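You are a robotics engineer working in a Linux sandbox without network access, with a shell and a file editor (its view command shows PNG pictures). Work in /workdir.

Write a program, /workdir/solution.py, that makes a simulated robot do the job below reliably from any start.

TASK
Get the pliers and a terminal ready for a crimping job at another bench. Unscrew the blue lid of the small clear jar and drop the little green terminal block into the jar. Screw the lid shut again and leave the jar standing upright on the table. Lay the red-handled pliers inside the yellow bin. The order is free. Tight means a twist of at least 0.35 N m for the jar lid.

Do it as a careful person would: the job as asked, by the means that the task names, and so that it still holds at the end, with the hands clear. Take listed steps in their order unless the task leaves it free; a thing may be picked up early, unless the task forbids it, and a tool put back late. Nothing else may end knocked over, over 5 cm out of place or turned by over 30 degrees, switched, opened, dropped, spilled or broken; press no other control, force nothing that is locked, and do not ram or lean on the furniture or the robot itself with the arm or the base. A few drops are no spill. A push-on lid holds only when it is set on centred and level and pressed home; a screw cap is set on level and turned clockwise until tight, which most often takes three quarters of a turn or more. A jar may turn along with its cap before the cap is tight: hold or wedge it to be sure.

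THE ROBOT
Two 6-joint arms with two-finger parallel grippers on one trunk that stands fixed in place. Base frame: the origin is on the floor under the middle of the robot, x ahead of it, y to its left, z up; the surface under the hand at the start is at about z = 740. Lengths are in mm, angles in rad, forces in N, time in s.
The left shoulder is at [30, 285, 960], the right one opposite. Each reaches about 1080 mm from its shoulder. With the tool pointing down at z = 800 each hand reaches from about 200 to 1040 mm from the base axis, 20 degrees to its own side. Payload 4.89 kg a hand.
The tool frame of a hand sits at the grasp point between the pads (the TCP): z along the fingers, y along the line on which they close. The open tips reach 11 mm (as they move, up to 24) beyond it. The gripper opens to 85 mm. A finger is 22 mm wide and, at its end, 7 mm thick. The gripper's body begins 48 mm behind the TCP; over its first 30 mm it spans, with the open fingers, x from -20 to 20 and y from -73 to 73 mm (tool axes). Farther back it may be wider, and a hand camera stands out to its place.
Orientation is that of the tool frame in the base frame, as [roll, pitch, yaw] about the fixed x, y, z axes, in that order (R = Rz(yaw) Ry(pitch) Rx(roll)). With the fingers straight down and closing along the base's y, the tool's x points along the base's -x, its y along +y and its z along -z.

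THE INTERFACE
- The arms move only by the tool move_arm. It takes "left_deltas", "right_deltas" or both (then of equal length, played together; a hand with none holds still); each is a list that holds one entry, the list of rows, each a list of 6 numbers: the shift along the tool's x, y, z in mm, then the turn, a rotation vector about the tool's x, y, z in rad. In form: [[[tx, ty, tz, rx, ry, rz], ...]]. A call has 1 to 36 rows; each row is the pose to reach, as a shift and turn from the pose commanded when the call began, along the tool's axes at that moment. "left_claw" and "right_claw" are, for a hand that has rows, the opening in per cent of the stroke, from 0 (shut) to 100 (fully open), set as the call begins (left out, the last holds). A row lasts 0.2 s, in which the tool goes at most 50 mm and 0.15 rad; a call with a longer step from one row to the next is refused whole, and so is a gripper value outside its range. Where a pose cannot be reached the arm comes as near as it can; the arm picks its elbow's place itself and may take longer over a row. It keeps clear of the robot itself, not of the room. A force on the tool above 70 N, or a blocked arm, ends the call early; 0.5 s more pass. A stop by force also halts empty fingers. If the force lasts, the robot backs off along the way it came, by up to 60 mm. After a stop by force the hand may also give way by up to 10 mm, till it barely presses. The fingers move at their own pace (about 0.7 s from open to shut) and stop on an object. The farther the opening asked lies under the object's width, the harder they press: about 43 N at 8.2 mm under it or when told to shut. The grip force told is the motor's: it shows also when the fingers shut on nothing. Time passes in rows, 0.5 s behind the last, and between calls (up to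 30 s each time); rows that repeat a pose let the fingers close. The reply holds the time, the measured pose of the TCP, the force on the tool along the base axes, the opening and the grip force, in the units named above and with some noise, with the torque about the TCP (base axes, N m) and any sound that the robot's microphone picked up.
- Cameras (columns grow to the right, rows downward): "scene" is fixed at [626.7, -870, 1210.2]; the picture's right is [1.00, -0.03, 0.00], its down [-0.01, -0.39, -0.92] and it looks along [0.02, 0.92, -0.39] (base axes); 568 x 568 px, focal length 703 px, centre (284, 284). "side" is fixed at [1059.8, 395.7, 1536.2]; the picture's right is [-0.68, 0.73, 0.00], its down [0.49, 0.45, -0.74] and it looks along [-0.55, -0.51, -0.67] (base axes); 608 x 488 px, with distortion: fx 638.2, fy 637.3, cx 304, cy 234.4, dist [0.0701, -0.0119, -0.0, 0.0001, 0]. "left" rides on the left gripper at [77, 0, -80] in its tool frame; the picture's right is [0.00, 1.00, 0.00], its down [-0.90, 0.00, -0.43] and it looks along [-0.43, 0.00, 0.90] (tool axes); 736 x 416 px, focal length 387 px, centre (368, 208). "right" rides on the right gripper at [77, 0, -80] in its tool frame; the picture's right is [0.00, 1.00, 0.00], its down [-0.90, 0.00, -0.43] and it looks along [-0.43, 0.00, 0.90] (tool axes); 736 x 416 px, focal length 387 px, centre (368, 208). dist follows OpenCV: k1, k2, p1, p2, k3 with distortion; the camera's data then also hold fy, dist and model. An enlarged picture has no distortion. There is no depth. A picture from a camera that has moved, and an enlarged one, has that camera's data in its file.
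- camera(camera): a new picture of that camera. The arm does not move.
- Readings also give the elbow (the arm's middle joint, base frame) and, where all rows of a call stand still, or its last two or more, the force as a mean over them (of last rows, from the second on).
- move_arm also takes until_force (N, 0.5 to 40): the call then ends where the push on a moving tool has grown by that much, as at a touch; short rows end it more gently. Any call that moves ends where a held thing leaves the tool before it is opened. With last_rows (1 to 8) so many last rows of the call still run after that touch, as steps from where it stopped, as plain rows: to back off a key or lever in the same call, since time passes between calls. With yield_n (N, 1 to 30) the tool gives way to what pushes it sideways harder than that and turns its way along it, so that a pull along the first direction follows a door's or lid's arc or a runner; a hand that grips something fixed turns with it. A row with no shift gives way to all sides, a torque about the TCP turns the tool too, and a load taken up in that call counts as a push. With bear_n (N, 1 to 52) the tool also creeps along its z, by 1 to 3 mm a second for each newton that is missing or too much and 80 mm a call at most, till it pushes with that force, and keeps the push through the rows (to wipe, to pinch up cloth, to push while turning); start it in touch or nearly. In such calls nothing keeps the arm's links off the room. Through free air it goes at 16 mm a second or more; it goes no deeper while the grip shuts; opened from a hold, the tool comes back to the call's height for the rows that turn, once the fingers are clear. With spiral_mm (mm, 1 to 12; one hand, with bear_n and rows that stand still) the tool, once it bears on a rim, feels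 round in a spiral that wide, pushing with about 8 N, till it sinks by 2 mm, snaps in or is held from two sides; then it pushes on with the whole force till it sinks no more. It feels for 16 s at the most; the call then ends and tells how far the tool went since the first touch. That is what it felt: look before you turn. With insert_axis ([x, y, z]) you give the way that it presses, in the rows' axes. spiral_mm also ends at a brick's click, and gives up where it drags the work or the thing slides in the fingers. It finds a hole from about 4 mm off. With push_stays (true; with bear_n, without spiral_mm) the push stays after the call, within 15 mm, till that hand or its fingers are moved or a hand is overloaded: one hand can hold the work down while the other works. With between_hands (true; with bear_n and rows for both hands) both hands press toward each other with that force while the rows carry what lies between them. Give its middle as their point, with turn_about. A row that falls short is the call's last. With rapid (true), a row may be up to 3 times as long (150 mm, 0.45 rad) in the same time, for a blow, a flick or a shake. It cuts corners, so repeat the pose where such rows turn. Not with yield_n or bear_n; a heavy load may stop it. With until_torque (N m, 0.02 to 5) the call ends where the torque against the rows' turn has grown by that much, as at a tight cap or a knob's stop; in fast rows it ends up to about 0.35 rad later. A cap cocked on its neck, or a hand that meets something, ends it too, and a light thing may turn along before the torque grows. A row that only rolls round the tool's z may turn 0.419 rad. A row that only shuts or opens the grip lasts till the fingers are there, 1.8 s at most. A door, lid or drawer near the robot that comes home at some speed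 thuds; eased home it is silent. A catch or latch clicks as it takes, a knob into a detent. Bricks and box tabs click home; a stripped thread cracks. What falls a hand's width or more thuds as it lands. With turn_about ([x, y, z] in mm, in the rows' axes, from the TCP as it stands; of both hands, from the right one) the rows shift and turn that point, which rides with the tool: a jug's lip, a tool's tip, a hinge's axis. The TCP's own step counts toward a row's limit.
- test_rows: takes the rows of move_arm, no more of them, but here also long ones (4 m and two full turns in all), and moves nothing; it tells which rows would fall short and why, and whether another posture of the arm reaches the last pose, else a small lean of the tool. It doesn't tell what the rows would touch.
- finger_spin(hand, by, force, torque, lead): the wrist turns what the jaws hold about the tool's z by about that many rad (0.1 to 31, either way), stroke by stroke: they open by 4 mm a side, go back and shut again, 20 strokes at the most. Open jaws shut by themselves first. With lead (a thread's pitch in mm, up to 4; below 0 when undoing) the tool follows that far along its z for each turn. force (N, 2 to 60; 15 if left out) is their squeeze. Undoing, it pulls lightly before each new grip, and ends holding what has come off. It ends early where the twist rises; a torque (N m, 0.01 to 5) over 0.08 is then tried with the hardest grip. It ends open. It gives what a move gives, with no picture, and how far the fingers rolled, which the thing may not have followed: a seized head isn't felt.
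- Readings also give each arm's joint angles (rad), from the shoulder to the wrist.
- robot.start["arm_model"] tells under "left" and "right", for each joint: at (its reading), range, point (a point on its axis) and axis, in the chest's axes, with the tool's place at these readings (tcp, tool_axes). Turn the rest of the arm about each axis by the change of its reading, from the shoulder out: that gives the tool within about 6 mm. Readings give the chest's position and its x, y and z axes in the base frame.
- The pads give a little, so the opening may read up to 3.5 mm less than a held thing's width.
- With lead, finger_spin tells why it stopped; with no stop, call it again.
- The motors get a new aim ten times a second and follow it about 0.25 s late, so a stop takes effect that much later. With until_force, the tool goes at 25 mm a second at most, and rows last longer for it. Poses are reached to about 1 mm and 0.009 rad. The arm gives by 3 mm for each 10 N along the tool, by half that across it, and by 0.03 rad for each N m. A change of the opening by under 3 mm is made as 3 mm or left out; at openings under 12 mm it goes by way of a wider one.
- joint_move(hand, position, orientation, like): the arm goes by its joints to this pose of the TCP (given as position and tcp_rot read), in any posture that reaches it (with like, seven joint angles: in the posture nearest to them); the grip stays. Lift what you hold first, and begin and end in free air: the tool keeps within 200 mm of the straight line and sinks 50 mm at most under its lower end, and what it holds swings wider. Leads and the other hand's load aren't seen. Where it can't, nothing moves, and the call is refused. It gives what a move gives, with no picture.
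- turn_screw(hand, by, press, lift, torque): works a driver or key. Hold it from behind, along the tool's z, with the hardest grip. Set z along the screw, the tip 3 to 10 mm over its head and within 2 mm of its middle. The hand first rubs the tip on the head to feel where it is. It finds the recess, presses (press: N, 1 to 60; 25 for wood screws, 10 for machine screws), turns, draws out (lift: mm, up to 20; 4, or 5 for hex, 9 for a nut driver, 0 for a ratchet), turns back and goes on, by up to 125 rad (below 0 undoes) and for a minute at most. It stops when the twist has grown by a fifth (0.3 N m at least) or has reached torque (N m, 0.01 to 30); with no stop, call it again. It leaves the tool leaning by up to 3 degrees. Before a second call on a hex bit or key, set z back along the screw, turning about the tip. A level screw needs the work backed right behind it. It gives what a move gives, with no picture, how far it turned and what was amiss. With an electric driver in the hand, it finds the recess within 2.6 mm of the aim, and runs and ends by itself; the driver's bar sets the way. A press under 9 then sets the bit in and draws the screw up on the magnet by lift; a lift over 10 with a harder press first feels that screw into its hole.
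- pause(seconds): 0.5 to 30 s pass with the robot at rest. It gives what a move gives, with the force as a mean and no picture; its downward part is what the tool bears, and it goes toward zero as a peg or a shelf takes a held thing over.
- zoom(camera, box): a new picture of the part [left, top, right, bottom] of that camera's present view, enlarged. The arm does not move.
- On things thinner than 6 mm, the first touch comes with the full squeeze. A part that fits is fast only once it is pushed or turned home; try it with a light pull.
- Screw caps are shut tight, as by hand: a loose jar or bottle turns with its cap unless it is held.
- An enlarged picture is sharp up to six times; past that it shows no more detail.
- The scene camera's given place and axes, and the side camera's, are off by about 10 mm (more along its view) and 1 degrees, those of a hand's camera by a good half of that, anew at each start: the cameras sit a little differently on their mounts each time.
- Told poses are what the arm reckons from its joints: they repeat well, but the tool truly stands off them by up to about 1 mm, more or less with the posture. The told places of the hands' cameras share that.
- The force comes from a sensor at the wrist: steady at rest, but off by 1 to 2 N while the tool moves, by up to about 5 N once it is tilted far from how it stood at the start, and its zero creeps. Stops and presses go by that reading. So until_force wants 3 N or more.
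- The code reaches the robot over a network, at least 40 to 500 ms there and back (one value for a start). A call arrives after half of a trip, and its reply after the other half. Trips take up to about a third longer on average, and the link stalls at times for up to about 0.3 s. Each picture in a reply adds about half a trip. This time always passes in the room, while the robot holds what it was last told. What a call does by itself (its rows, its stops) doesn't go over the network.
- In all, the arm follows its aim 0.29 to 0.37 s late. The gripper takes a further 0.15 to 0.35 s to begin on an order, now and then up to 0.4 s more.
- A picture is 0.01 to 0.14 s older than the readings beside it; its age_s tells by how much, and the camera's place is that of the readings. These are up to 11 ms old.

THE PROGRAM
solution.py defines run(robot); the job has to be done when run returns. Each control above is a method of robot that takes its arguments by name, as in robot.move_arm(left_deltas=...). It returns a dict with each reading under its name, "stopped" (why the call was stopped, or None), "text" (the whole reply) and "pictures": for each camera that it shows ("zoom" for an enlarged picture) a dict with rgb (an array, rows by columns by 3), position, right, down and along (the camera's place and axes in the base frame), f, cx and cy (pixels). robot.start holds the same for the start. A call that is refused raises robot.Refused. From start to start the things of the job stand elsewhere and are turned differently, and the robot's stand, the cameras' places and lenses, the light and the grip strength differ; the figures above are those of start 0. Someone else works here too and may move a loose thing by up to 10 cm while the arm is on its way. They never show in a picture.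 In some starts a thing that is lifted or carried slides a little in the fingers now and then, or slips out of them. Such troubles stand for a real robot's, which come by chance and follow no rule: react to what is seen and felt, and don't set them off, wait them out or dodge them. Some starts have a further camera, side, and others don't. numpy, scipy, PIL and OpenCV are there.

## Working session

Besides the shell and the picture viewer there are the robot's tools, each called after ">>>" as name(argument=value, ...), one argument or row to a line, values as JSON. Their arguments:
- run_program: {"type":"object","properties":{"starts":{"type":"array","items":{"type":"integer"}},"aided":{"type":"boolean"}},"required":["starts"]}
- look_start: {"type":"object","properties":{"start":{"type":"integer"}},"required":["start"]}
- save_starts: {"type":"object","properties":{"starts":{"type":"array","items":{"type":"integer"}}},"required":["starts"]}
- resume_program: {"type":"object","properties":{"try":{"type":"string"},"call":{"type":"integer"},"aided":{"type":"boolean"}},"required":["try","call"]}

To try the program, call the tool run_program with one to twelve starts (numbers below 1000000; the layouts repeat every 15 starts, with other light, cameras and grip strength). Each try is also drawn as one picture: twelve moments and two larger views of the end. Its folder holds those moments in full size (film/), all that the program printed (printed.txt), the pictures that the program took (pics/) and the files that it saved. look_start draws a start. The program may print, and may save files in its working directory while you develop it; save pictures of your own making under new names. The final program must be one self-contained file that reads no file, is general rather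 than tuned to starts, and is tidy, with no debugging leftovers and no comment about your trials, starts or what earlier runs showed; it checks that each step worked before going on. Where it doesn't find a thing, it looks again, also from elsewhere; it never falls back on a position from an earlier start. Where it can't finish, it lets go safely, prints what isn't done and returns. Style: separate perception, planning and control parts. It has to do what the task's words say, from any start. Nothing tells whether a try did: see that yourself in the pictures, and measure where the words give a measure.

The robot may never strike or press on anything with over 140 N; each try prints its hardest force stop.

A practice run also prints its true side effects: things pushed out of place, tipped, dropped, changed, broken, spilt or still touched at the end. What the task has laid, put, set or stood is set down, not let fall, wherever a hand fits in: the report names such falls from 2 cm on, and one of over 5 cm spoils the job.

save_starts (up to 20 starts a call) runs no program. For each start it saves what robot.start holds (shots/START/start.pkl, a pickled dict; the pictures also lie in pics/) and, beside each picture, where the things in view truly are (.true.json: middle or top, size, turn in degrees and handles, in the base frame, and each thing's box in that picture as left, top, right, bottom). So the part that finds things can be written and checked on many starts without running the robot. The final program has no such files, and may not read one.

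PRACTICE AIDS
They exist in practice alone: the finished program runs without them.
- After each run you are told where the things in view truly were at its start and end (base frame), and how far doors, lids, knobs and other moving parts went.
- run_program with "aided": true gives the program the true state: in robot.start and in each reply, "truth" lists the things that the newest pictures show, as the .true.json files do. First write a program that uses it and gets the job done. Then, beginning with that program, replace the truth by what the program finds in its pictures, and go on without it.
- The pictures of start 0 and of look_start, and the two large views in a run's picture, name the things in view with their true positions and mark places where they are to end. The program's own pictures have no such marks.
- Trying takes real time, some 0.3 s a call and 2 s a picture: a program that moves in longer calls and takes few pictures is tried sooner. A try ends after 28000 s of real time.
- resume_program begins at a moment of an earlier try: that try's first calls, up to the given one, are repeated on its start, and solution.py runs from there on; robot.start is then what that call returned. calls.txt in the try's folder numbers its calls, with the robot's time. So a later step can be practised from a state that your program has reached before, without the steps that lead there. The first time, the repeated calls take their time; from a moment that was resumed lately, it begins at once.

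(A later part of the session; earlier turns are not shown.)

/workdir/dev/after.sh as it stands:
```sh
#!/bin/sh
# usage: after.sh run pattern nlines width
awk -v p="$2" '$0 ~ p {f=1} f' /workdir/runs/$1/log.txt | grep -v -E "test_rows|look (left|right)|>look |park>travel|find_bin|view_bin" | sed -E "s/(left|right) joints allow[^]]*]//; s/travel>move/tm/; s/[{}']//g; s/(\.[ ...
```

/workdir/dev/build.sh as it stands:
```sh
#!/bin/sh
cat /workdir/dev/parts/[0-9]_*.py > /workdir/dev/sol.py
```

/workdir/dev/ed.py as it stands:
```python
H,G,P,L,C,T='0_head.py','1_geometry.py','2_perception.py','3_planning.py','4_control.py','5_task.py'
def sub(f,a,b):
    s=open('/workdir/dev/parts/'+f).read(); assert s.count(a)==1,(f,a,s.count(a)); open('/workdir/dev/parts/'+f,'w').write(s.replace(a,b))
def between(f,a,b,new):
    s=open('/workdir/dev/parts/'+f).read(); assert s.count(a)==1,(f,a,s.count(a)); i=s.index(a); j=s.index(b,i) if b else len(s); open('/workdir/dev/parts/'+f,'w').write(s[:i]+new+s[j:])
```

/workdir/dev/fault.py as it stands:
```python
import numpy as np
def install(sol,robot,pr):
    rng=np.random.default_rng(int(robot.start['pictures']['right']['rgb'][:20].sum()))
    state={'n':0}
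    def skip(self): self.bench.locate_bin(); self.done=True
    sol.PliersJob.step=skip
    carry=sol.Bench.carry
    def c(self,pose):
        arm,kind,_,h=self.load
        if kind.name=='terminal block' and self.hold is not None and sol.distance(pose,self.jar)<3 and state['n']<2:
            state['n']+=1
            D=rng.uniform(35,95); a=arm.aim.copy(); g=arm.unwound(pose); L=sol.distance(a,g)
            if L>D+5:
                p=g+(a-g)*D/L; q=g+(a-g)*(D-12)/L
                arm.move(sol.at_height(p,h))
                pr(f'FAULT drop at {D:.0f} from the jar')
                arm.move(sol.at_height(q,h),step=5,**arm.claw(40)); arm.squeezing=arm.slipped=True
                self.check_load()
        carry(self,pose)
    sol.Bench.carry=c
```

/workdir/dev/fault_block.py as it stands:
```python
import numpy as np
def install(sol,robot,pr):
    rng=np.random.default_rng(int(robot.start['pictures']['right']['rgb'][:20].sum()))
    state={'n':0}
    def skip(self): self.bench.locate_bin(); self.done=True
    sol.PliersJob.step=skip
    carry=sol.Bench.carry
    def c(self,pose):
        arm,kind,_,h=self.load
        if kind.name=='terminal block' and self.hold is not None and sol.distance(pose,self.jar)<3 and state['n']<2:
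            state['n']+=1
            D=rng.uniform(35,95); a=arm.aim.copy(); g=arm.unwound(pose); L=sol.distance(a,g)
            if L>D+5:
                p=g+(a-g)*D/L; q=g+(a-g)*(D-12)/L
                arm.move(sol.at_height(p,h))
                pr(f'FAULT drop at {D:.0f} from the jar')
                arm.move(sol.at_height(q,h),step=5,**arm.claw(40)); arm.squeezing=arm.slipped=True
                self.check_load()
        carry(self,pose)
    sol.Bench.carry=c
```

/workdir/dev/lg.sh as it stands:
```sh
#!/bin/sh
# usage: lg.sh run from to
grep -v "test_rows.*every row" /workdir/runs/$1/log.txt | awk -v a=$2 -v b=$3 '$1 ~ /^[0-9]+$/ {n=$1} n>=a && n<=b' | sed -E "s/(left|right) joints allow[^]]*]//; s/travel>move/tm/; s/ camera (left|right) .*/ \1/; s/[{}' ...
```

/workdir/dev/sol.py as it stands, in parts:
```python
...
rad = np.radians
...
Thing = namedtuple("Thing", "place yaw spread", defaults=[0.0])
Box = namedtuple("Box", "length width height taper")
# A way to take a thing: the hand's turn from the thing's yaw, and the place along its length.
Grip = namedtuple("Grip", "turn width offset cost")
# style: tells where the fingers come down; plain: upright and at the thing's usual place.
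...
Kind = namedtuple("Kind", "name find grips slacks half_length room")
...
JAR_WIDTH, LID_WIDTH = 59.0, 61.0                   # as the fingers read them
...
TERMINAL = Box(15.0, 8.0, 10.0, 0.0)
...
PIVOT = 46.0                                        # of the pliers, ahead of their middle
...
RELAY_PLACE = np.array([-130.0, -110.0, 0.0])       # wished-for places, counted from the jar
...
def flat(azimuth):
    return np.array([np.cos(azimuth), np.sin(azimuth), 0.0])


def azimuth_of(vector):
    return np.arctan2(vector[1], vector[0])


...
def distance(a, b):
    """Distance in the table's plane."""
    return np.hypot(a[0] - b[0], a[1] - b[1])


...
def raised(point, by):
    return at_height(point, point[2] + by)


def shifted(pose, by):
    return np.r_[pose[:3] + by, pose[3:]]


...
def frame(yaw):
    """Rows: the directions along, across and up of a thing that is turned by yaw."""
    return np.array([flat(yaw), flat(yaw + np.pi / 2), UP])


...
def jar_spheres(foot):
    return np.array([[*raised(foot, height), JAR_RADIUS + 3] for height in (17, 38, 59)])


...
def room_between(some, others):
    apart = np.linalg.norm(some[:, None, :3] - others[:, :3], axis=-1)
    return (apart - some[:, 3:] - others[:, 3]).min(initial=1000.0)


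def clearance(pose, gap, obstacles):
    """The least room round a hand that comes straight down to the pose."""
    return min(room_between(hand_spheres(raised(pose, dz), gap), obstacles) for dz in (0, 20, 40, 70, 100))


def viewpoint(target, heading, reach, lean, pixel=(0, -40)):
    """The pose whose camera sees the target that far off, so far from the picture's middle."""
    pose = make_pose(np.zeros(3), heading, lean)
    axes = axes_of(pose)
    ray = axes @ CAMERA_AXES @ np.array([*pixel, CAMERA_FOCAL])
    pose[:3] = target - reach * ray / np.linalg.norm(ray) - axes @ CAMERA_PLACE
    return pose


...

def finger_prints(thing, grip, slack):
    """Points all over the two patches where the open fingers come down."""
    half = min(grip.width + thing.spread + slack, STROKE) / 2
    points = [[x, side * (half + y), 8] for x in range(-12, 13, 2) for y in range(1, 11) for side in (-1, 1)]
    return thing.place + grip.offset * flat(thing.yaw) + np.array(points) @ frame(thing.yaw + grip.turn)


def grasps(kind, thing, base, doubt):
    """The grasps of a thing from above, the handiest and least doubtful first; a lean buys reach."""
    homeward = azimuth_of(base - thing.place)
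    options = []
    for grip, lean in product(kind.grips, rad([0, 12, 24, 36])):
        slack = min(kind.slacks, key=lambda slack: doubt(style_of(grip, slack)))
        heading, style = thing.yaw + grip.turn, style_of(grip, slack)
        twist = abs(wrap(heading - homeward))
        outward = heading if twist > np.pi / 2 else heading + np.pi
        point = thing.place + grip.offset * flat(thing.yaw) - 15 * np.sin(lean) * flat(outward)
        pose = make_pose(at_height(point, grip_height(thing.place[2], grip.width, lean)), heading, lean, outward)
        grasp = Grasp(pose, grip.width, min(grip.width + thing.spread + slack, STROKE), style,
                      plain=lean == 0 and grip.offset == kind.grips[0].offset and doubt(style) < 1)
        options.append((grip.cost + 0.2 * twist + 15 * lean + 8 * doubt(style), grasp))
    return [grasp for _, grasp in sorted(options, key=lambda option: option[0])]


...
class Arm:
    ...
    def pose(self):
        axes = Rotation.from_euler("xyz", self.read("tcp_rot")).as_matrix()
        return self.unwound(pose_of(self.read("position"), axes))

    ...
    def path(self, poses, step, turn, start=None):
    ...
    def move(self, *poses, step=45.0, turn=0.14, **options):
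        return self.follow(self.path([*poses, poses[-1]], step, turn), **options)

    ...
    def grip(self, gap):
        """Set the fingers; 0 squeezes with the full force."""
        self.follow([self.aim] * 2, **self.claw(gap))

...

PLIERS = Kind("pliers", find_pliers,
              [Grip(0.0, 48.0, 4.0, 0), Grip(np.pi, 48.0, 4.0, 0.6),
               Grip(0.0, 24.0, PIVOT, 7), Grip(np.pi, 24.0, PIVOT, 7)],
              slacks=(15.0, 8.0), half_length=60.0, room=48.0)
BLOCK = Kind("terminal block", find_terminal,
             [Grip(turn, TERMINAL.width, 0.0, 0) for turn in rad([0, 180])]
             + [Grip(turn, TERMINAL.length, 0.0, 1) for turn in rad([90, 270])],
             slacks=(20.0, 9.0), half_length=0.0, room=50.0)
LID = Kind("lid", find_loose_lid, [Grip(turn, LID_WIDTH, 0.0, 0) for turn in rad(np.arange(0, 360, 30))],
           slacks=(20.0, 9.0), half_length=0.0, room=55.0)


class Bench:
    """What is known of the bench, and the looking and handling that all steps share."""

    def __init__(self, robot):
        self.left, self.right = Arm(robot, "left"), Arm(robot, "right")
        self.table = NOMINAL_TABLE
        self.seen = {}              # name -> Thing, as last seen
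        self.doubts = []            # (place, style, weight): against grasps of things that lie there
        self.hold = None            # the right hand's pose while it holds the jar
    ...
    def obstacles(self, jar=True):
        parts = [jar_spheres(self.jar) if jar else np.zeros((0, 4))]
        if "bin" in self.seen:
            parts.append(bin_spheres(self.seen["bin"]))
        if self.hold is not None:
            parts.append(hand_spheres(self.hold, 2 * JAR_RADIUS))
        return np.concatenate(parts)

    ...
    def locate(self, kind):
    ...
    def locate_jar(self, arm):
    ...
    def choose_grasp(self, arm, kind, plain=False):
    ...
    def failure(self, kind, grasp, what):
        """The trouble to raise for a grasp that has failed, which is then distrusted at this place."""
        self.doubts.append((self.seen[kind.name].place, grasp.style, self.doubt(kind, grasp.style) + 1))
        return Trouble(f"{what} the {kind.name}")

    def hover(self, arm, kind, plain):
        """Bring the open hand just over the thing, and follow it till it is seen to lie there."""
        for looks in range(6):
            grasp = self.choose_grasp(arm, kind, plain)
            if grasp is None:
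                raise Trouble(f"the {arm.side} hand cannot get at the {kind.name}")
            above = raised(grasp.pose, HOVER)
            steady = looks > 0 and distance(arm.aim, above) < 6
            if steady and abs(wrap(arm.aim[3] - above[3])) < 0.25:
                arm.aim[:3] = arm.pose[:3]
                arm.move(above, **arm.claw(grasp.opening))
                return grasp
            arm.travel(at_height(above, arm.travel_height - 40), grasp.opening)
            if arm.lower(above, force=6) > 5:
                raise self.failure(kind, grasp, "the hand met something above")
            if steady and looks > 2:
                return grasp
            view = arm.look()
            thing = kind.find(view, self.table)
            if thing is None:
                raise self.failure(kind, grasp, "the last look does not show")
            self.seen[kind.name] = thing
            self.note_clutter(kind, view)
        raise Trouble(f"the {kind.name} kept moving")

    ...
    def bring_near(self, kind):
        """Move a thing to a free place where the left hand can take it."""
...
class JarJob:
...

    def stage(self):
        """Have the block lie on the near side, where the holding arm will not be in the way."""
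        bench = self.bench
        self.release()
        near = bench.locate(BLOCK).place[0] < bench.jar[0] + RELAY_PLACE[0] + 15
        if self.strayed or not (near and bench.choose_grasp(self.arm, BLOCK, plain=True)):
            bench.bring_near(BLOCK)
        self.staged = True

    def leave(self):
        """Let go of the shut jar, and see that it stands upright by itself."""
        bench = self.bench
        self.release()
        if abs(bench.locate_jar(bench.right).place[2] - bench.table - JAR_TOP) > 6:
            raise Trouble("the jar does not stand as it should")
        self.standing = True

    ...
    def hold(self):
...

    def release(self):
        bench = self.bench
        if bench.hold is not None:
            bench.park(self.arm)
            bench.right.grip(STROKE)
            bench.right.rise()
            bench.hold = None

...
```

```bash
cd /workdir; python3 dev/rep.py 024 | cut -c1-180 | uniq -f1 | grep -v "neither\|last look" ; dev/after.sh 024_start1022 "neither hand" 24 150 | grep -v "clear_hands\|confirm>"; dev/after.sh 024_start1026 "FAULT" 40 150 | grep -E "terminal|lower"; dev/after.sh 024_start1021 "FAULT drop at 55" 22 150| grep -E "terminal|lower"
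```

```text
024_start1016 twist ['0.57'] spirals 0 Fmax 4.7 
   143 step>fill the terminal block slipped out of the fingers. 5.5s [520, -163, 766]->[617, -78, 852] terminal block [571, -27, 745] -141.0 0
   164 fill>pick>lower the fingers met something on their way down to 
   199 step>fill the terminal block slipped out of the fingers. 5.5s [572, -26, 766]->[620, -40, 852] terminal block [586, -86, 744] 50.0 90
024_start1020 twist ['0.56'] spirals 0 Fmax 5.5 NOT DONE
   144 step>fill the terminal block slipped out of the fingers. 5.8s [519, -111, 765]->[619, -25, 852] terminal block [613, 4, 748] -36.0 90
024_start1021 twist ['0.56'] spirals 0 Fmax 3.9 
   147 step>fill the terminal block slipped out of the fingers. 6.7s [519, -112, 765]->[621, -24, 851] terminal block [549, -87, 745] 103.0 0
   171 step>fill the terminal block slipped out of the fingers. 5.5s [548, -86, 764]->[617, -27, 851] terminal block [559, 149, 744] 52.0 90
   245 pick>hover>lower the hand met something above the terminal block
024_start1022 twist ['0.6'] spirals 0 Fmax 5.1 NOT DONE
   141 step>fill the terminal block slipped out of the fingers. 5.7s [519, -109, 766]->[611, -32, 851] terminal block [533, 55, 744] 87.0 90
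024_start1024 twist ['0.57'] spirals 0 Fmax 4.5 
   147 step>fill the terminal block slipped out of the fingers. 6.2s [521, -61, 765]->[629, 31, 852] terminal block [621, 32, 798] -50.0 18
   316 step>fill the terminal block slipped out of the fingers. 6.1s [521, -61, 765]->[624, 28, 851] terminal block [618, 34, 796] 129.0 19
024_start1025 twist ['0.52'] spirals 0 Fmax 3.8 
   80 set_down>carry>travel the terminal block slipped out of the fingers. 3.2s [717, -95, 765]->[645, -82, 851] terminal block [680, -90, 745] -158.0 0
   166 step>fill the terminal block slipped out of the fingers. 5.3s [519, -61, 765]->[622, 25, 851] terminal block [564, -42, 744] 85.0 90
   190 step>fill the terminal block slipped out of the fingers. 4.6s [562, -42, 764]->[607, 5, 851] terminal block [602, 0, 807] 73.0 81
024_start1026 twist ['0.46'] spirals 0 Fmax 5.5 
   146 step>fill the terminal block slipped out of the fingers. 5.3s [570, -110, 766]->[651, -40, 851] terminal block [629, -95, 744] -165.0 90
   163 fill>pick>lower the fingers met something on their way down to 
   318 step>fill the terminal block slipped out of the fingers. 5.5s [571, -109, 766]->[673, -22, 851] terminal block [633, 25, 744] 89.0 90
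024_start1027 twist ['0.62'] spirals 0 Fmax 3.1 
   146 step>fill the terminal block slipped out of the fingers. 6.6s [471, -161, 765]->[570, -76, 851] terminal block [508, 95, 744] 120.0 90
   174 step>fill the terminal block slipped out of the fingers. 6.3s [506, 94, 765]->[573, -10, 851] terminal block [570, -5, 744] 138.0 90
 >>> Trouble: neither hand can get at the terminal block.
 = find_terminal ([532.31, 54.96,739.76]),yaw=(1.52),spread=0.0)
241 choose_spot>look_at>travel right right_claw: 100.0 t=441.2 [568.2,-77.3,1035.4] h=-146.3 l=22.1 F=[1.4,-0.7,1.1] gap=85.2 
245 pick>hover>travel right right_claw: 32.94 t=447.6 [532.6,50.8,890.4] h=87.5 l=11.8 F=[0.1,0.3,-0.8] gap=27.6 
246 pick>hover>lower right force: 6 t=451.5 [532.3,50.9,821.9] h=87.5 l=11.8 F=[-0.9,0.3,-0.6] gap=27.6 
 = find_terminal None
 >>> Trouble: the last look does not show the terminal block.
 = find_terminal ([532.14, 54.72,739.76]),yaw=(1.52),spread=0.0)
256 choose_spot>look_at>travel right right_claw: 100.0 t=470.2 [567.5,-78.4,1035.0] h=-146.1 l=22.2 F=[1.2,-0.9,0.4] gap=85.2 
260 pick>hover>travel right right_claw: 20.0 t=476.5 [532.2,51.1,890.0] h=87.2 l=11.8 F=[0.1,0.2,-0.2] gap=16.8 
261 pick>hover>lower right force: 6 t=480.4 [532.4,51.0,822.5] h=87.2 l=11.8 F=[0.2,0.4,-0.4] gap=16.8 
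 = find_terminal None
 >>> Trouble: the last look does not show the terminal block.
 = find_terminal ([532.11, 55.19,739.76]),yaw=(1.52),spread=0.0)
 >>> Trouble: neither hand can get at the terminal block.
 = find_terminal ([532.19, 55.23,739.76]),yaw=(1.54),spread=0.0)
276 choose_spot>look_at>travel right right_claw: 100.0 t=508.4 [567.8,-78.7,1034.7] h=-145.9 l=21.9 F=[0.8,-1.2,0.2] gap=85.2 
280 pick>hover>travel right right_claw: 32.94 t=514.8 [532.6,51.2,890.0] h=88.4 l=11.6 F=[0.3,0.2,-0.5] gap=28.1 
 * terminal block [629.0,-95.0,744.0] -165.0 90
 >>> Trouble: the terminal block slipped out of the fingers.
 = find_terminal ([627.84,-95.33,739.51]),yaw=(0.26),spread=0.0)
159 pick>hover>lower left force: 6 t=258.8 [628.1,-94.6,820.2] h=-165.0 l=0.2 F=[-0.1,0.2,0.9] gap=28.4 
 = find_terminal ([629.5 ,-95.27,739.51]),yaw=(0.26),spread=0.0)
163 fill>pick>lower left force: 4.0 t=263.6 [628.7,-95.3,773.4] h=-164.9 l=0.2 F=[-0.6,0.5,0.7] gap=28.4 stopped in row 7 (left hand): the force on th
 >>> Trouble: the fingers met something on their way down to the terminal block.
 = find_terminal ([629.27,-95.25,739.51]),yaw=(0.27),spread=0.0)
175 pick>hover>lower left force: 6 t=282.6 [628.7,-94.5,820.6] h=-164.3 l=0.1 F=[0.1,0.4,0.8] gap=17.2 
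 = find_terminal ([629.39,-95.43,739.51]),yaw=(0.27),spread=0.0)
179 fill>pick>lower left force: 4.0 t=287.4 [629.2,-95.8,774.1] h=-164.2 l=0.1 F=[-1.0,0.8,0.1] gap=17.2 stopped in row 7 (left hand): the force on th
 >>> Trouble: the fingers met something on their way down to the terminal block.
 = find_terminal ([629.29,-94.85,739.51]),yaw=(0.27),spread=0.0)
 * terminal block [559.0,149.0,744.0] 52.0 90
 >>> Trouble: the terminal block slipped out of the fingers.
 = find_terminal None
 = find_terminal ([558.51,148.38,739.2 ]),yaw=(0.54),spread=0.0)
 = find_terminal ([559.07,148.53,739.2 ]),yaw=(4.03),spread=0.0)
193 pick>hover>lower left force: 6 t=320.9 [524.9,8.5,813.8] h=150.0 l=0.2 F=[-0.3,-0.7,0.3] gap=81.2 
197 close>pick>lower left force: 4.0 t=327.4 [525.3,8.9,751.9] h=150.0 l=0.2 F=[0.3,-0.2,0.9] gap=81.2 stopped in row 15 (left hand): the force on the
```

```bash
cd /workdir/dev; python3 - <<'E'
from ed import *
sub(H,'''# A way to take a thing: the hand's turn from the thing's yaw, and the place along its length.
Grip = namedtuple("Grip", "turn width offset cost")''','''# A way to take a thing: the hand's turn from the thing's yaw, and its place along and across it.
Grip = namedtuple("Grip", "turn width offset cost")''')
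sub(L,'''def finger_prints(''','''def grip_point(thing, grip):
    return thing.place + grip.offset @ frame(thing.yaw)[:2]


def finger_prints(''')
sub(L,'''    return thing.place + grip.offset * flat(thing.yaw) + np.array(points)''','''    return grip_point(thing, grip) + np.array(points)''')
sub(L,'''point = thing.place + grip.offset * flat(thing.yaw) - 15''','''point = grip_point(thing, grip) - 15''')
sub(L,'''def viewpoint(target, heading''','''def hidden(point, eye, obstacles):
    """Whether an obstacle lies in the line of sight."""
    return room_between(np.linspace(np.r_[raised(point, 8), 0], np.r_[eye, 0], 40), obstacles) < 6


def viewpoint(target, heading''')
between(T,'PLIERS = Kind(','class Bench:','''PLIERS = Kind("pliers", find_pliers,
              [Grip(0.0, 48.0, (4, 0), 0), Grip(np.pi, 48.0, (4, 0), 0.6),
               Grip(0.0, 24.0, (PIVOT, 0), 7), Grip(np.pi, 24.0, (PIVOT, 0), 7)],
              slacks=(15.0, 8.0), half_length=60.0, room=48.0)
BLOCK = Kind("terminal block", find_terminal,
             [Grip(turn, TERMINAL.width, (aside, 0), abs(aside) / 3) for aside in (0, -9, 9) for turn in rad([0, 180])]
             + [Grip(turn, TERMINAL.length, (0, aside), 1 + abs(aside) / 2)
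                for aside in (0, -8, 8) for turn in rad([90, 270])],
             slacks=(20.0, 9.0), half_length=0.0, room=50.0)
LID = Kind("lid", find_loose_lid, [Grip(turn, LID_WIDTH, (0, 0), 0) for turn in rad(np.arange(0, 360, 30))],
           slacks=(20.0, 9.0), half_length=0.0, room=55.0)


''')
sub(T,'''            if thing is None:
                raise self.failure(''','''            if thing is None:
                if hidden(self.seen[kind.name].place, view.origin, self.obstacles()):
                    return grasp
                raise self.failure(''')
E
./build.sh; awk 'length>120' sol.py; python3 - <<'E'
import sys; sys.path.insert(0,'/workdir/dev')
from sol import *
jar=np.array([650,0,740.])
obs=jar_spheres(jar)
for p,yaw in (([613,4,740.],0.3),([613,4,740.],1.0),([613,4,740.],1.57),([650,-37,740.],0.0),([650,-39,740.],0.8),([687,0,740.],0.0),([650,37,740.],1.0)):
  for base in ([60,-420,960.],[60,420,960.]):
    o=grasps(BLOCK,Thing(np.array(p),yaw),np.array(base),lambda s:0)
    r=[clearance(g.pose,g.opening,obs) for g in o]
    k=[i for i in range(len(o)) if r[i]>-2]
    print(p,yaw,base[1],len(k),[(o[i].style,round(np.degrees(np.hypot(*o[i].pose[4:]))),round(r[i],1)) for i in k[:2]])
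E
```

```text
[613, 4, 740.0] 0.3 -420 6 [((0, (-9, 0), 20.0), 12, np.float64(-2.0)), ((0, (-9, 0), 20.0), 12, np.float64(-2.0))]
[613, 4, 740.0] 0.3 420 6 [((0, (-9, 0), 20.0), 12, np.float64(-2.0)), ((0, (-9, 0), 20.0), 12, np.float64(-2.0))]
[613, 4, 740.0] 1.0 -420 0 []
[613, 4, 740.0] 1.0 420 0 []
[613, 4, 740.0] 1.57 -420 6 [((90, (0, 8), 20.0), 12, np.float64(2.6)), ((90, (0, 8), 20.0), 12, np.float64(2.6))]
[613, 4, 740.0] 1.57 420 6 [((90, (0, 8), 20.0), 12, np.float64(2.6)), ((90, (0, 8), 20.0), 12, np.float64(2.6))]
[650, -37, 740.0] 0.0 -420 6 [((90, (0, -8), 20.0), 12, np.float64(4.0)), ((90, (0, -8), 20.0), 12, np.float64(4.0))]
[650, -37, 740.0] 0.0 420 0 []
[650, -39, 740.0] 0.8 -420 0 []
[650, -39, 740.0] 0.8 420 0 []
[687, 0, 740.0] 0.0 -420 0 []
[687, 0, 740.0] 0.0 420 0 []
[650, 37, 740.0] 1.0 -420 0 []
[650, 37, 740.0] 1.0 420 0 []
```

```bash
cd /workdir/dev; python3 - <<'E'
from ed import *
between(T,'    def stage(self):','    def leave(self):','''    def stage(self):
        """Have the block lie on the near side, where the holding arm will not be in the way."""
        bench = self.bench
        self.release()
        block = bench.locate(BLOCK).place
        if distance(block, bench.jar) < 55:
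            self.slide_jar(35 * flat(azimuth_of(bench.jar - block)))
        near = block[0] < bench.jar[0] + RELAY_PLACE[0] + 15
        if self.strayed or not (near and bench.choose_grasp(self.arm, BLOCK, plain=True)):
            bench.bring_near(BLOCK)
        self.staged = True

''')
sub(T,'''    def release(self):''','''    def slide_jar(self, shift):
        """Make room beside the shut jar."""
        bench = self.bench
        self.hold()
        bench.right.move(shifted(bench.hold, shift), step=5, until_force=10)
        self.release()
        bench.locate_jar(bench.right)

    def release(self):''')
E
./build.sh; awk 'length>120' sol.py; grep -n "step>fill" /workdir/runs/024_start102[02]/log.txt | head -4 | cut -c1-120
```

```text
/workdir/runs/024_start1020/log.txt:184:140 step>fill>pick  left  t=248.7 [519.4, -111.3, 765.8] h=90.5 l=0.2 F=[-0.5, -
/workdir/runs/024_start1020/log.txt:188:143 step>fill  left  t=254.5 [609.8, -33.6, 852.0] h=130.2 l=0.6 F=[-0.6, -0.5, 
/workdir/runs/024_start1020/log.txt:191:144 step>fill  left {'left_claw': 47.05882352941177} t=256.2 [619.2, -25.6, 852.
/workdir/runs/024_start1022/log.txt:184:137 step>fill>pick  left  t=235.7 [519.0, -109.7, 766.0] h=89.6 l=0.2 F=[0.8, 0.
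```

>>> run_program(
  starts=[1020,1022,1028,1029,1030,1031],
  aided=true,
)

```text
start 1020: the program ran to its end; ended at 942 s after 480 calls; force stops 0; side effects: none; picture: runs/025_start1020/film.png
truly, at the start (base frame, mm): parts jar middle [650.0, 0.0, 775.0], turned -90.0 degrees; terminal block middle [755.0, -163.0, 745.0], turned 156.0 degrees; pliers middle [807.0, -266.0, 748.0], turned -94.0 degrees; parts bin middle [607.0, 185.0, 802.0], turned 95.0 degrees; jar lid middle [650.0, 0.0, 807.0], turned -90.0 degrees; stripboard middle [725.0, -245.0, 748.0], turned -84.0 degrees; claw finger middle [825.0, 146.0, 828.0], turned to 17.5 degrees (shut 0.0, open 35.0); claw boom middle [836.0, 238.0, 826.0], turned to -0.0 degrees (shut -25.0, open 50.0); claw wrist middle [839.0, 185.0, 815.0], turned to 0.0 degrees (shut -75.0, open 75.0)
truly, at the end (base frame, mm): parts jar middle [651.0, -1.0, 775.0], turned -96.0 degrees; terminal block middle [650.0, -1.0, 752.0], turned -162.0 degrees; pliers middle [807.0, -266.0, 748.0], turned -94.0 degrees; parts bin middle [607.0, 185.0, 802.0], turned 95.0 degrees
truly, parts that move: claw finger turns from 0 (shut) to 35 (open) degrees: 17.5 at the start, 17.5 to 17.5 on the way, 17.5 at the end; claw boom turns from -25 (shut) to 50 (open) degrees: -0 at the start, -0 to -0 on the way, -0 at the end; claw wrist turns from -75 (shut) to 75 (open) degrees: 0 at the start, 0 to 0 on the way, 0 at the end; claw thumb turns from 0 (shut) to 35 (open) degrees: 17.5 at the start, 17.5 to 17.5 on the way, 17.5 at the end; claw turntable turns from -75 (shut) to 75 (open) degrees: -0 at the start, -0 to -0 on the way, -0 at the end; tester slider slides from 0 (shut) to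 10 (open) mm: -0 at the start, -0 to -0 on the way, -0 at the end
FAULT drop at 52 from the jar
Trouble: the terminal block slipped out of the fingers.
FAULT drop at 84 from the jar
Trouble: the terminal block slipped out of the fingers.
Done: the pliers lie in the bin.
Done: the terminal block is in the jar.
Done: the lid is screwed tight.
Done: the jar stands upright.

start 1022: the program ran to its end; ended at 790 s after 419 calls; force stops 0; side effects: none; picture: runs/025_start1022/film.png
truly, at the start (base frame, mm): parts jar middle [650.0, 0.0, 775.0], turned -90.0 degrees; terminal block middle [776.0, -152.0, 745.0], turned -15.0 degrees; pliers middle [763.0, -333.0, 748.0], turned 172.0 degrees; parts bin middle [580.0, 191.0, 802.0], turned -174.0 degrees; claw boom middle [836.0, 238.0, 826.0], turned to -0.0 degrees (shut -25.0, open 50.0); claw finger middle [825.0, 146.0, 828.0], turned to 17.5 degrees (shut 0.0, open 35.0); claw turntable middle [841.0, 285.0, 815.0], turned to -0.0 degrees (shut -75.0, open 75.0); jar lid middle [650.0, 0.0, 807.0], turned -90.0 degrees; claw wrist middle [839.0, 185.0, 815.0], turned to 0.0 degrees (shut -75.0, open 75.0); claw thumb middle [865.0, 146.0, 828.0], turned to 17.5 degrees (shut 0.0, open 35.0); stripboard middle [725.0, -245.0, 748.0], turned -84.0 degrees; servo claw rig middle [845.0, 285.0, 765.0], turned -90.0 degrees; servo lead rig plug middle [866.0, 337.0, 762.0], turned -90.0 degrees
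truly, at the end (base frame, mm): parts jar middle [683.0, -7.0, 775.0], turned -93.0 degrees; terminal block middle [682.0, -7.0, 748.0], turned 146.0 degrees; pliers middle [763.0, -333.0, 748.0], turned 172.0 degrees; parts bin middle [580.0, 191.0, 802.0], turned -174.0 degrees
truly, parts that move: claw boom turns from -25 (shut) to 50 (open) degrees: -0 at the start, -0 to -0 on the way, -0 at the end; claw finger turns from 0 (shut) to 35 (open) degrees: 17.5 at the start, 17.5 to 17.5 on the way, 17.5 at the end; claw turntable turns from -75 (shut) to 75 (open) degrees: -0 at the start, -0 to -0 on the way, -0 at the end; claw wrist turns from -75 (shut) to 75 (open) degrees: 0 at the start, 0 to 0 on the way, 0 at the end; claw thumb turns from 0 (shut) to 35 (open) degrees: 17.5 at the start, 17.5 to 17.5 on the way, 17.5 at the end; tester slider slides from 0 (shut) to 10 (open) mm: -0 at the start, -0 to -0 on the way, -0 at the end
Trouble: the terminal block slipped out of the fingers.
Trouble: the grip missed the terminal block.
FAULT drop at 61 from the jar
Trouble: the terminal block slipped out of the fingers.
FAULT drop at 55 from the jar
Trouble: the terminal block slipped out of the fingers.
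Done: the pliers lie in the bin.
Done: the terminal block is in the jar.
Done: the lid is screwed tight.
Done: the jar stands upright.

start 1028: the program ran to its end; ended at 536 s after 273 calls; force stops 0; side effects: none; picture: runs/025_start1028/film.png
truly, at the start (base frame, mm): parts jar middle [650.0, 0.0, 775.0], turned -90.0 degrees; terminal block middle [748.0, -169.0, 745.0], turned 108.0 degrees; pliers middle [739.0, -347.0, 748.0], turned -174.0 degrees; parts bin middle [577.0, 226.0, 802.0], turned 136.0 degrees; stripboard middle [725.0, -245.0, 748.0], turned -84.0 degrees; jar lid middle [650.0, 0.0, 807.0], turned -90.0 degrees; claw boom middle [836.0, 238.0, 826.0], turned to -0.0 degrees (shut -25.0, open 50.0); claw turntable middle [841.0, 285.0, 815.0], turned to -0.0 degrees (shut -75.0, open 75.0); claw finger middle [825.0, 146.0, 828.0], turned to 17.5 degrees (shut 0.0, open 35.0); claw wrist middle [839.0, 185.0, 815.0], turned to 0.0 degrees (shut -75.0, open 75.0); claw thumb middle [865.0, 146.0, 828.0], turned to 17.5 degrees (shut 0.0, open 35.0); servo claw rig middle [845.0, 285.0, 765.0], turned -90.0 degrees; cell tester middle [745.0, -475.0, 755.0], turned -90.0 degrees; servo lead rig plug middle [866.0, 337.0, 762.0], turned -90.0 degrees; tester slider middle [761.0, -507.0, 764.0], slid to -0.0 (shut 0.0, open 10.0)
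truly, at the end (base frame, mm): parts jar middle [650.0, -1.0, 775.0], turned -92.0 degrees; terminal block middle [649.0, 0.0, 748.0], turned 148.0 degrees; pliers middle [739.0, -347.0, 748.0], turned -174.0 degrees; parts bin middle [577.0, 226.0, 802.0], turned 136.0 degrees
truly, parts that move: claw boom turns from -25 (shut) to 50 (open) degrees: -0 at the start, -0 to -0 on the way, -0 at the end; claw turntable turns from -75 (shut) to 75 (open) degrees: -0 at the start, -0 to -0 on the way, -0 at the end; claw finger turns from 0 (shut) to 35 (open) degrees: 17.5 at the start, 17.5 to 17.5 on the way, 17.5 at the end; claw wrist turns from -75 (shut) to 75 (open) degrees: 0 at the start, 0 to 0 on the way, 0 at the end; claw thumb turns from 0 (shut) to 35 (open) degrees: 17.5 at the start, 17.5 to 17.5 on the way, 17.5 at the end; tester slider slides from 0 (shut) to 10 (open) mm: -0 at the start, -0 to -0 on the way, -0 at the end
FAULT drop at 77 from the jar
Trouble: the terminal block slipped out of the fingers.
Trouble: the fingers met something on their way down to the terminal block.
Trouble: the fingers met something on their way down to the terminal block.
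FAULT drop at 65 from the jar
Trouble: the terminal block slipped out of the fingers.
Done: the pliers lie in the bin.
Done: the terminal block is in the jar.
Done: the lid is screwed tight.
Done: the jar stands upright.

start 1029: the program ran to its end; ended at 789 s after 398 calls; force stops 0; side effects: none; picture: runs/025_start1029/film.png
truly, at the start (base frame, mm): parts jar middle [700.0, 50.0, 775.0], turned -90.0 degrees; terminal block middle [896.0, -20.0, 745.0], turned 106.0 degrees; pliers middle [894.0, -113.0, 748.0], turned -3.0 degrees; parts bin middle [650.0, 274.0, 802.0], turned 68.0 degrees; jar lid middle [700.0, 50.0, 807.0], turned -90.0 degrees
truly, at the end (base frame, mm): parts jar middle [702.0, 50.0, 775.0], turned -95.0 degrees; terminal block middle [701.0, 52.0, 749.0], turned -33.0 degrees; pliers middle [894.0, -113.0, 748.0], turned -3.0 degrees; parts bin middle [650.0, 274.0, 802.0], turned 68.0 degrees
truly, parts that move: claw finger turns from 0 (shut) to 35 (open) degrees: 17.5 at the start, 17.5 to 17.5 on the way, 17.5 at the end; claw thumb turns from 0 (shut) to 35 (open) degrees: 17.5 at the start, 17.5 to 17.5 on the way, 17.5 at the end; claw wrist turns from -75 (shut) to 75 (open) degrees: 0 at the start, 0 to 0 on the way, 0 at the end; claw boom turns from -25 (shut) to 50 (open) degrees: -0 at the start, -0 to -0 on the way, -0 at the end; claw turntable turns from -75 (shut) to 75 (open) degrees: -0 at the start, -0 to -0 on the way, -0 at the end
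FAULT drop at 84 from the jar
Trouble: the terminal block slipped out of the fingers.
FAULT drop at 80 from the jar
Trouble: the terminal block slipped out of the fingers.
Done: the pliers lie in the bin.
Done: the terminal block is in the jar.
Done: the lid is screwed tight.
Done: the jar stands upright.

start 1030: the program ran to its end; ended at 1043 s after 583 calls; force stops 0; side effects: none; picture: runs/025_start1030/film.png
truly, at the start (base frame, mm): parts jar middle [650.0, 50.0, 775.0], turned -90.0 degrees; terminal block middle [826.0, -20.0, 745.0], turned 0.0 degrees; pliers middle [820.0, -172.0, 748.0], turned -77.0 degrees; parts bin middle [536.0, 370.0, 802.0], turned -170.0 degrees; claw boom middle [836.0, 288.0, 826.0], turned to -0.0 degrees (shut -25.0, open 50.0); claw turntable middle [841.0, 335.0, 815.0], turned to -0.0 degrees (shut -75.0, open 75.0); claw finger middle [825.0, 196.0, 828.0], turned to 17.5 degrees (shut 0.0, open 35.0); claw wrist middle [839.0, 235.0, 815.0], turned to 0.0 degrees (shut -75.0, open 75.0); jar lid middle [650.0, 50.0, 807.0], turned -90.0 degrees; claw thumb middle [865.0, 196.0, 828.0], turned to 17.5 degrees (shut 0.0, open 35.0)
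truly, at the end (base frame, mm): parts jar middle [669.0, 75.0, 775.0], turned -95.0 degrees; terminal block middle [667.0, 75.0, 748.0], turned 152.0 degrees; pliers middle [820.0, -172.0, 748.0], turned -77.0 degrees; parts bin middle [536.0, 370.0, 802.0], turned -170.0 degrees
truly, parts that move: claw boom turns from -25 (shut) to 50 (open) degrees: -0 at the start, -0 to -0 on the way, -0 at the end; claw turntable turns from -75 (shut) to 75 (open) degrees: -0 at the start, -0 to -0 on the way, -0 at the end; claw finger turns from 0 (shut) to 35 (open) degrees: 17.5 at the start, 17.5 to 17.5 on the way, 17.5 at the end; claw wrist turns from -75 (shut) to 75 (open) degrees: 0 at the start, 0 to 0 on the way, 0 at the end; claw thumb turns from 0 (shut) to 35 (open) degrees: 17.5 at the start, 17.5 to 17.5 on the way, 17.5 at the end
FAULT drop at 86 from the jar
Trouble: the terminal block slipped out of the fingers.
FAULT drop at 60 from the jar
Trouble: the terminal block slipped out of the fingers.
Trouble: the terminal block slipped out of the fingers.
Done: the pliers lie in the bin.
Done: the terminal block is in the jar.
Done: the lid is screwed tight.
Done: the jar stands upright.

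start 1031: the program ran to its end; ended at 1063 s after 533 calls; force stops 0; side effects: none; picture: runs/025_start1031/film.png
truly, at the start (base frame, mm): parts jar middle [650.0, -50.0, 775.0], turned -90.0 degrees; terminal block middle [701.0, -148.0, 745.0], turned -87.0 degrees; pliers middle [807.0, -316.0, 748.0], turned -94.0 degrees; parts bin middle [569.0, 300.0, 802.0], turned -134.0 degrees; jar lid middle [650.0, -50.0, 807.0], turned -90.0 degrees; claw finger middle [825.0, 96.0, 828.0], turned to 17.5 degrees (shut 0.0, open 35.0); claw boom middle [836.0, 188.0, 826.0], turned to -0.0 degrees (shut -25.0, open 50.0); claw wrist middle [839.0, 135.0, 815.0], turned to 0.0 degrees (shut -75.0, open 75.0)
truly, at the end (base frame, mm): parts jar middle [681.0, -63.0, 775.0], turned -94.0 degrees; terminal block middle [682.0, -63.0, 748.0], turned -129.0 degrees; pliers middle [807.0, -316.0, 748.0], turned -94.0 degrees; parts bin middle [569.0, 300.0, 802.0], turned -134.0 degrees
truly, parts that move: claw finger turns from 0 (shut) to 35 (open) degrees: 17.5 at the start, 17.5 to 17.5 on the way, 17.5 at the end; claw boom turns from -25 (shut) to 50 (open) degrees: -0 at the start, -0 to -0 on the way, -0 at the end; claw wrist turns from -75 (shut) to 75 (open) degrees: 0 at the start, 0 to 0 on the way, 0 at the end; claw thumb turns from 0 (shut) to 35 (open) degrees: 17.5 at the start, 17.5 to 17.5 on the way, 17.5 at the end; claw turntable turns from -75 (shut) to 75 (open) degrees: -0 at the start, -0 to -0 on the way, -0 at the end; claw knob turns from -150 (shut) to 150 (open) degrees: 0 at the start, 0 to 0 on the way, 0 at the end; tilt knob turns from -150 (shut) to 150 (open) degrees: -50 at the start,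 -50 to -50 on the way, -50 at the end; tester slider slides from 0 (shut) to 10 (open) mm: -0 at the start, -0 to -0 on the way, -0 at the end
Trouble: the left hand cannot get at the terminal block.
FAULT drop at 57 from the jar
Trouble: the terminal block slipped out of the fingers.
FAULT drop at 43 from the jar
Trouble: the terminal block slipped out of the fingers.
Trouble: the terminal block slipped out of the fingers.
Done: the pliers lie in the bin.
Done: the terminal block is in the jar.
Done: the lid is screwed tight.
Done: the jar stands upright.
```

```bash
cd /workdir; mv dev/fault.py dev/fault_block.py; python3 dev/rep.py 025 | cut -c1-170 | grep -A6 -E "1022|1031"; n=$(grep -B3 "cannot get at" runs/025_start1031/log.txt | grep -oE "^[0-9]+" | tail -1); echo $n; dev/lg.sh 025_start1031 $((n-16)) $((n+8)) 140 | grep -v "look left\|look right" | head -30
```

```text
025_start1022 twist ['0.6'] spirals 0 Fmax 7.0 
   79 set_down>carry>travel the terminal block slipped out of the fingers. 4.2s [776, -153, 765]->[665, -135, 851] terminal block [707, -142, 745] 9.0 0
   99 bring_near>pick>grip the grip missed the terminal block.
   182 step>fill the terminal block slipped out of the fingers. 5.7s [519, -110, 766]->[611, -31, 851] terminal block [564, 16, 744] -29.0 90
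   203 step>fill the terminal block slipped out of the fingers. 5.7s [563, 15, 765]->[606, 8, 851] terminal block [600, 10, 744] -60.0 90
025_start1028 twist ['0.56'] spirals 0 Fmax 3.9 
   144 step>fill the terminal block slipped out of the fingers. 6.0s [521, -110, 765]->[601, -42, 852] terminal block [568, 26, 744] 138.0 90
--
025_start1031 twist ['0.49'] spirals 0 Fmax 5.5 
   134 pick>hover>lower the left hand cannot get at the terminal block.
   272 step>fill the terminal block slipped out of the fingers. 6.2s [520, -158, 765]->[614, -79, 852] terminal block [558, -125, 745] -72.0 0
   298 step>fill the terminal block slipped out of the fingers. 6.0s [558, -124, 765]->[625, -69, 851] terminal block [599, -31, 745] -84.0 180
   393 bring_near>set_down>lower the terminal block slipped out of the fingers. 7.7s [598, -31, 765]->[551, -173, 791] terminal block [533, -185, 744] -144.0 90
135
119 open>unscrew>grip left left_claw: 0.0 t=209.4 [649.9,-49.9,826.5] h=57.4 l=0.1 F=[-0.7,-0.1,0.0] T=[0.03,-0.09,0.0] gap=60.8 
120 step>open>unscrew left t=213.1 [650.1,-49.9,826.5] h=131.4 l=0.2 F=[-0.7,0.3,3.0] T=[-0.01,-0.05,0.0] gap=60.8 
 * jar lid [650.0,-50.0,810.0] -81.0 0
121 step>open left t=215.2 [650.0,-49.9,843.8] h=131.4 l=0.2 F=[-0.4,0.1,-0.4] T=[-0.01,-0.06,-0.01] gap=60.8 
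 * jar lid [650.0,-50.0,828.0] -81.0 0
122 step>open left force: 6 t=217.3 [640.0,-50.4,843.8] h=131.4 l=0.2 F=[-0.3,0.3,0.5] T=[-0.02,-0.03,-0.01] gap=60.8 
 * jar lid [640.0,-50.0,828.0] -81.0 0
123 set_down>carry>travel left t=219.7 [524.6,-41.9,851.3] h=134.2 l=0.3 F=[-0.4,0.1,0.2] T=[0.02,-0.06,-0.01] gap=60.8 
 * jar lid [525.0,-42.0,835.0] -78.0 0
124 open>set_down>lower left force: 4.0 t=225.5 [525.2,-40.9,762.6] h=134.2 l=0.4 F=[-0.3,0.0,0.9] T=[0.0,-0.06,0.01] gap=60.8 stopped in ro
 * jar lid [525.0,-41.0,746.0] -78.0 0
125 open>set_down>grip left left_claw: 84.47 t=227.2 [525.1,-41.0,762.6] h=134.2 l=0.4 F=[-0.4,-0.2,0.3] T=[0.04,-0.05,0.0] gap=71.6 
126 open>set_down>rise left t=229.9 [524.4,-40.9,929.3] h=134.2 l=0.4 F=[0.0,0.4,-0.3] T=[-0.04,0.0,-0.01] gap=71.6 
127 look_at>first_reached>can_reach test_rows left left hand would fall short: row 1 (row 1: joint 3 at its end (1 is at the shoulder); shor
129 confirm>look_at>travel left left_claw: 100.0 t=233.4 [573.3,-170.2,936.0] h=168.7 l=21.8 F=[-1.1,1.1,-0.1] T=[-0.15,-0.13,0.04] gap=85.2
 = find_terminal ([ 520.72,-159.52, 739.75]),yaw=(-1.58),spread=0.0)
133 pick>hover>travel left left_claw: 32.94 t=239.1 [520.9,-160.2,890.3] h=89.7 l=0.0 F=[-0.2,0.3,0.3] T=[-0.03,-0.03,0.01] gap=28.1 
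134 pick>hover>lower left force: 6 t=243.2 [521.1,-159.6,819.8] h=89.7 l=0.1 F=[-0.4,0.1,0.7] T=[0.0,-0.06,0.01] gap=28.1 
 * terminal block [587.0,-115.0,745.0] -89.0 0
 = find_terminal ([ 587.27,-115.16, 739.75]),yaw=(1.55),spread=0.0)
 >>> Trouble: the left hand cannot get at the terminal block.
136 clear_hands>rise left t=246.6 [520.6,-159.2,929.4] h=89.7 l=0.1 F=[-0.3,0.2,-0.4] T=[-0.01,-0.03,-0.01] gap=28.1 
138 review>look_at>travel left left_claw: 100.0 t=249.4 [652.5,-102.1,926.9] h=94.5 l=21.9 F=[-0.4,0.8,0.2] T=[-0.14,-0.06,-0.03] gap=84.8 
140 look_at>first_reached>can_reach test_rows left left hand would fall short: row 1 (row 1: joint 3 at its end (1 is at the shoulder); shor
142 confirm>look_at>travel left left_claw: 100.0 t=254.5 [641.0,-119.6,935.5] h=174.9 l=21.9 F=[-1.2,0.8,-0.4] T=[-0.1,-0.13,0.05] gap=84.8 
 = find_terminal ([ 587.01,-114.37, 739.75]),yaw=(1.57),spread=0.0)
```

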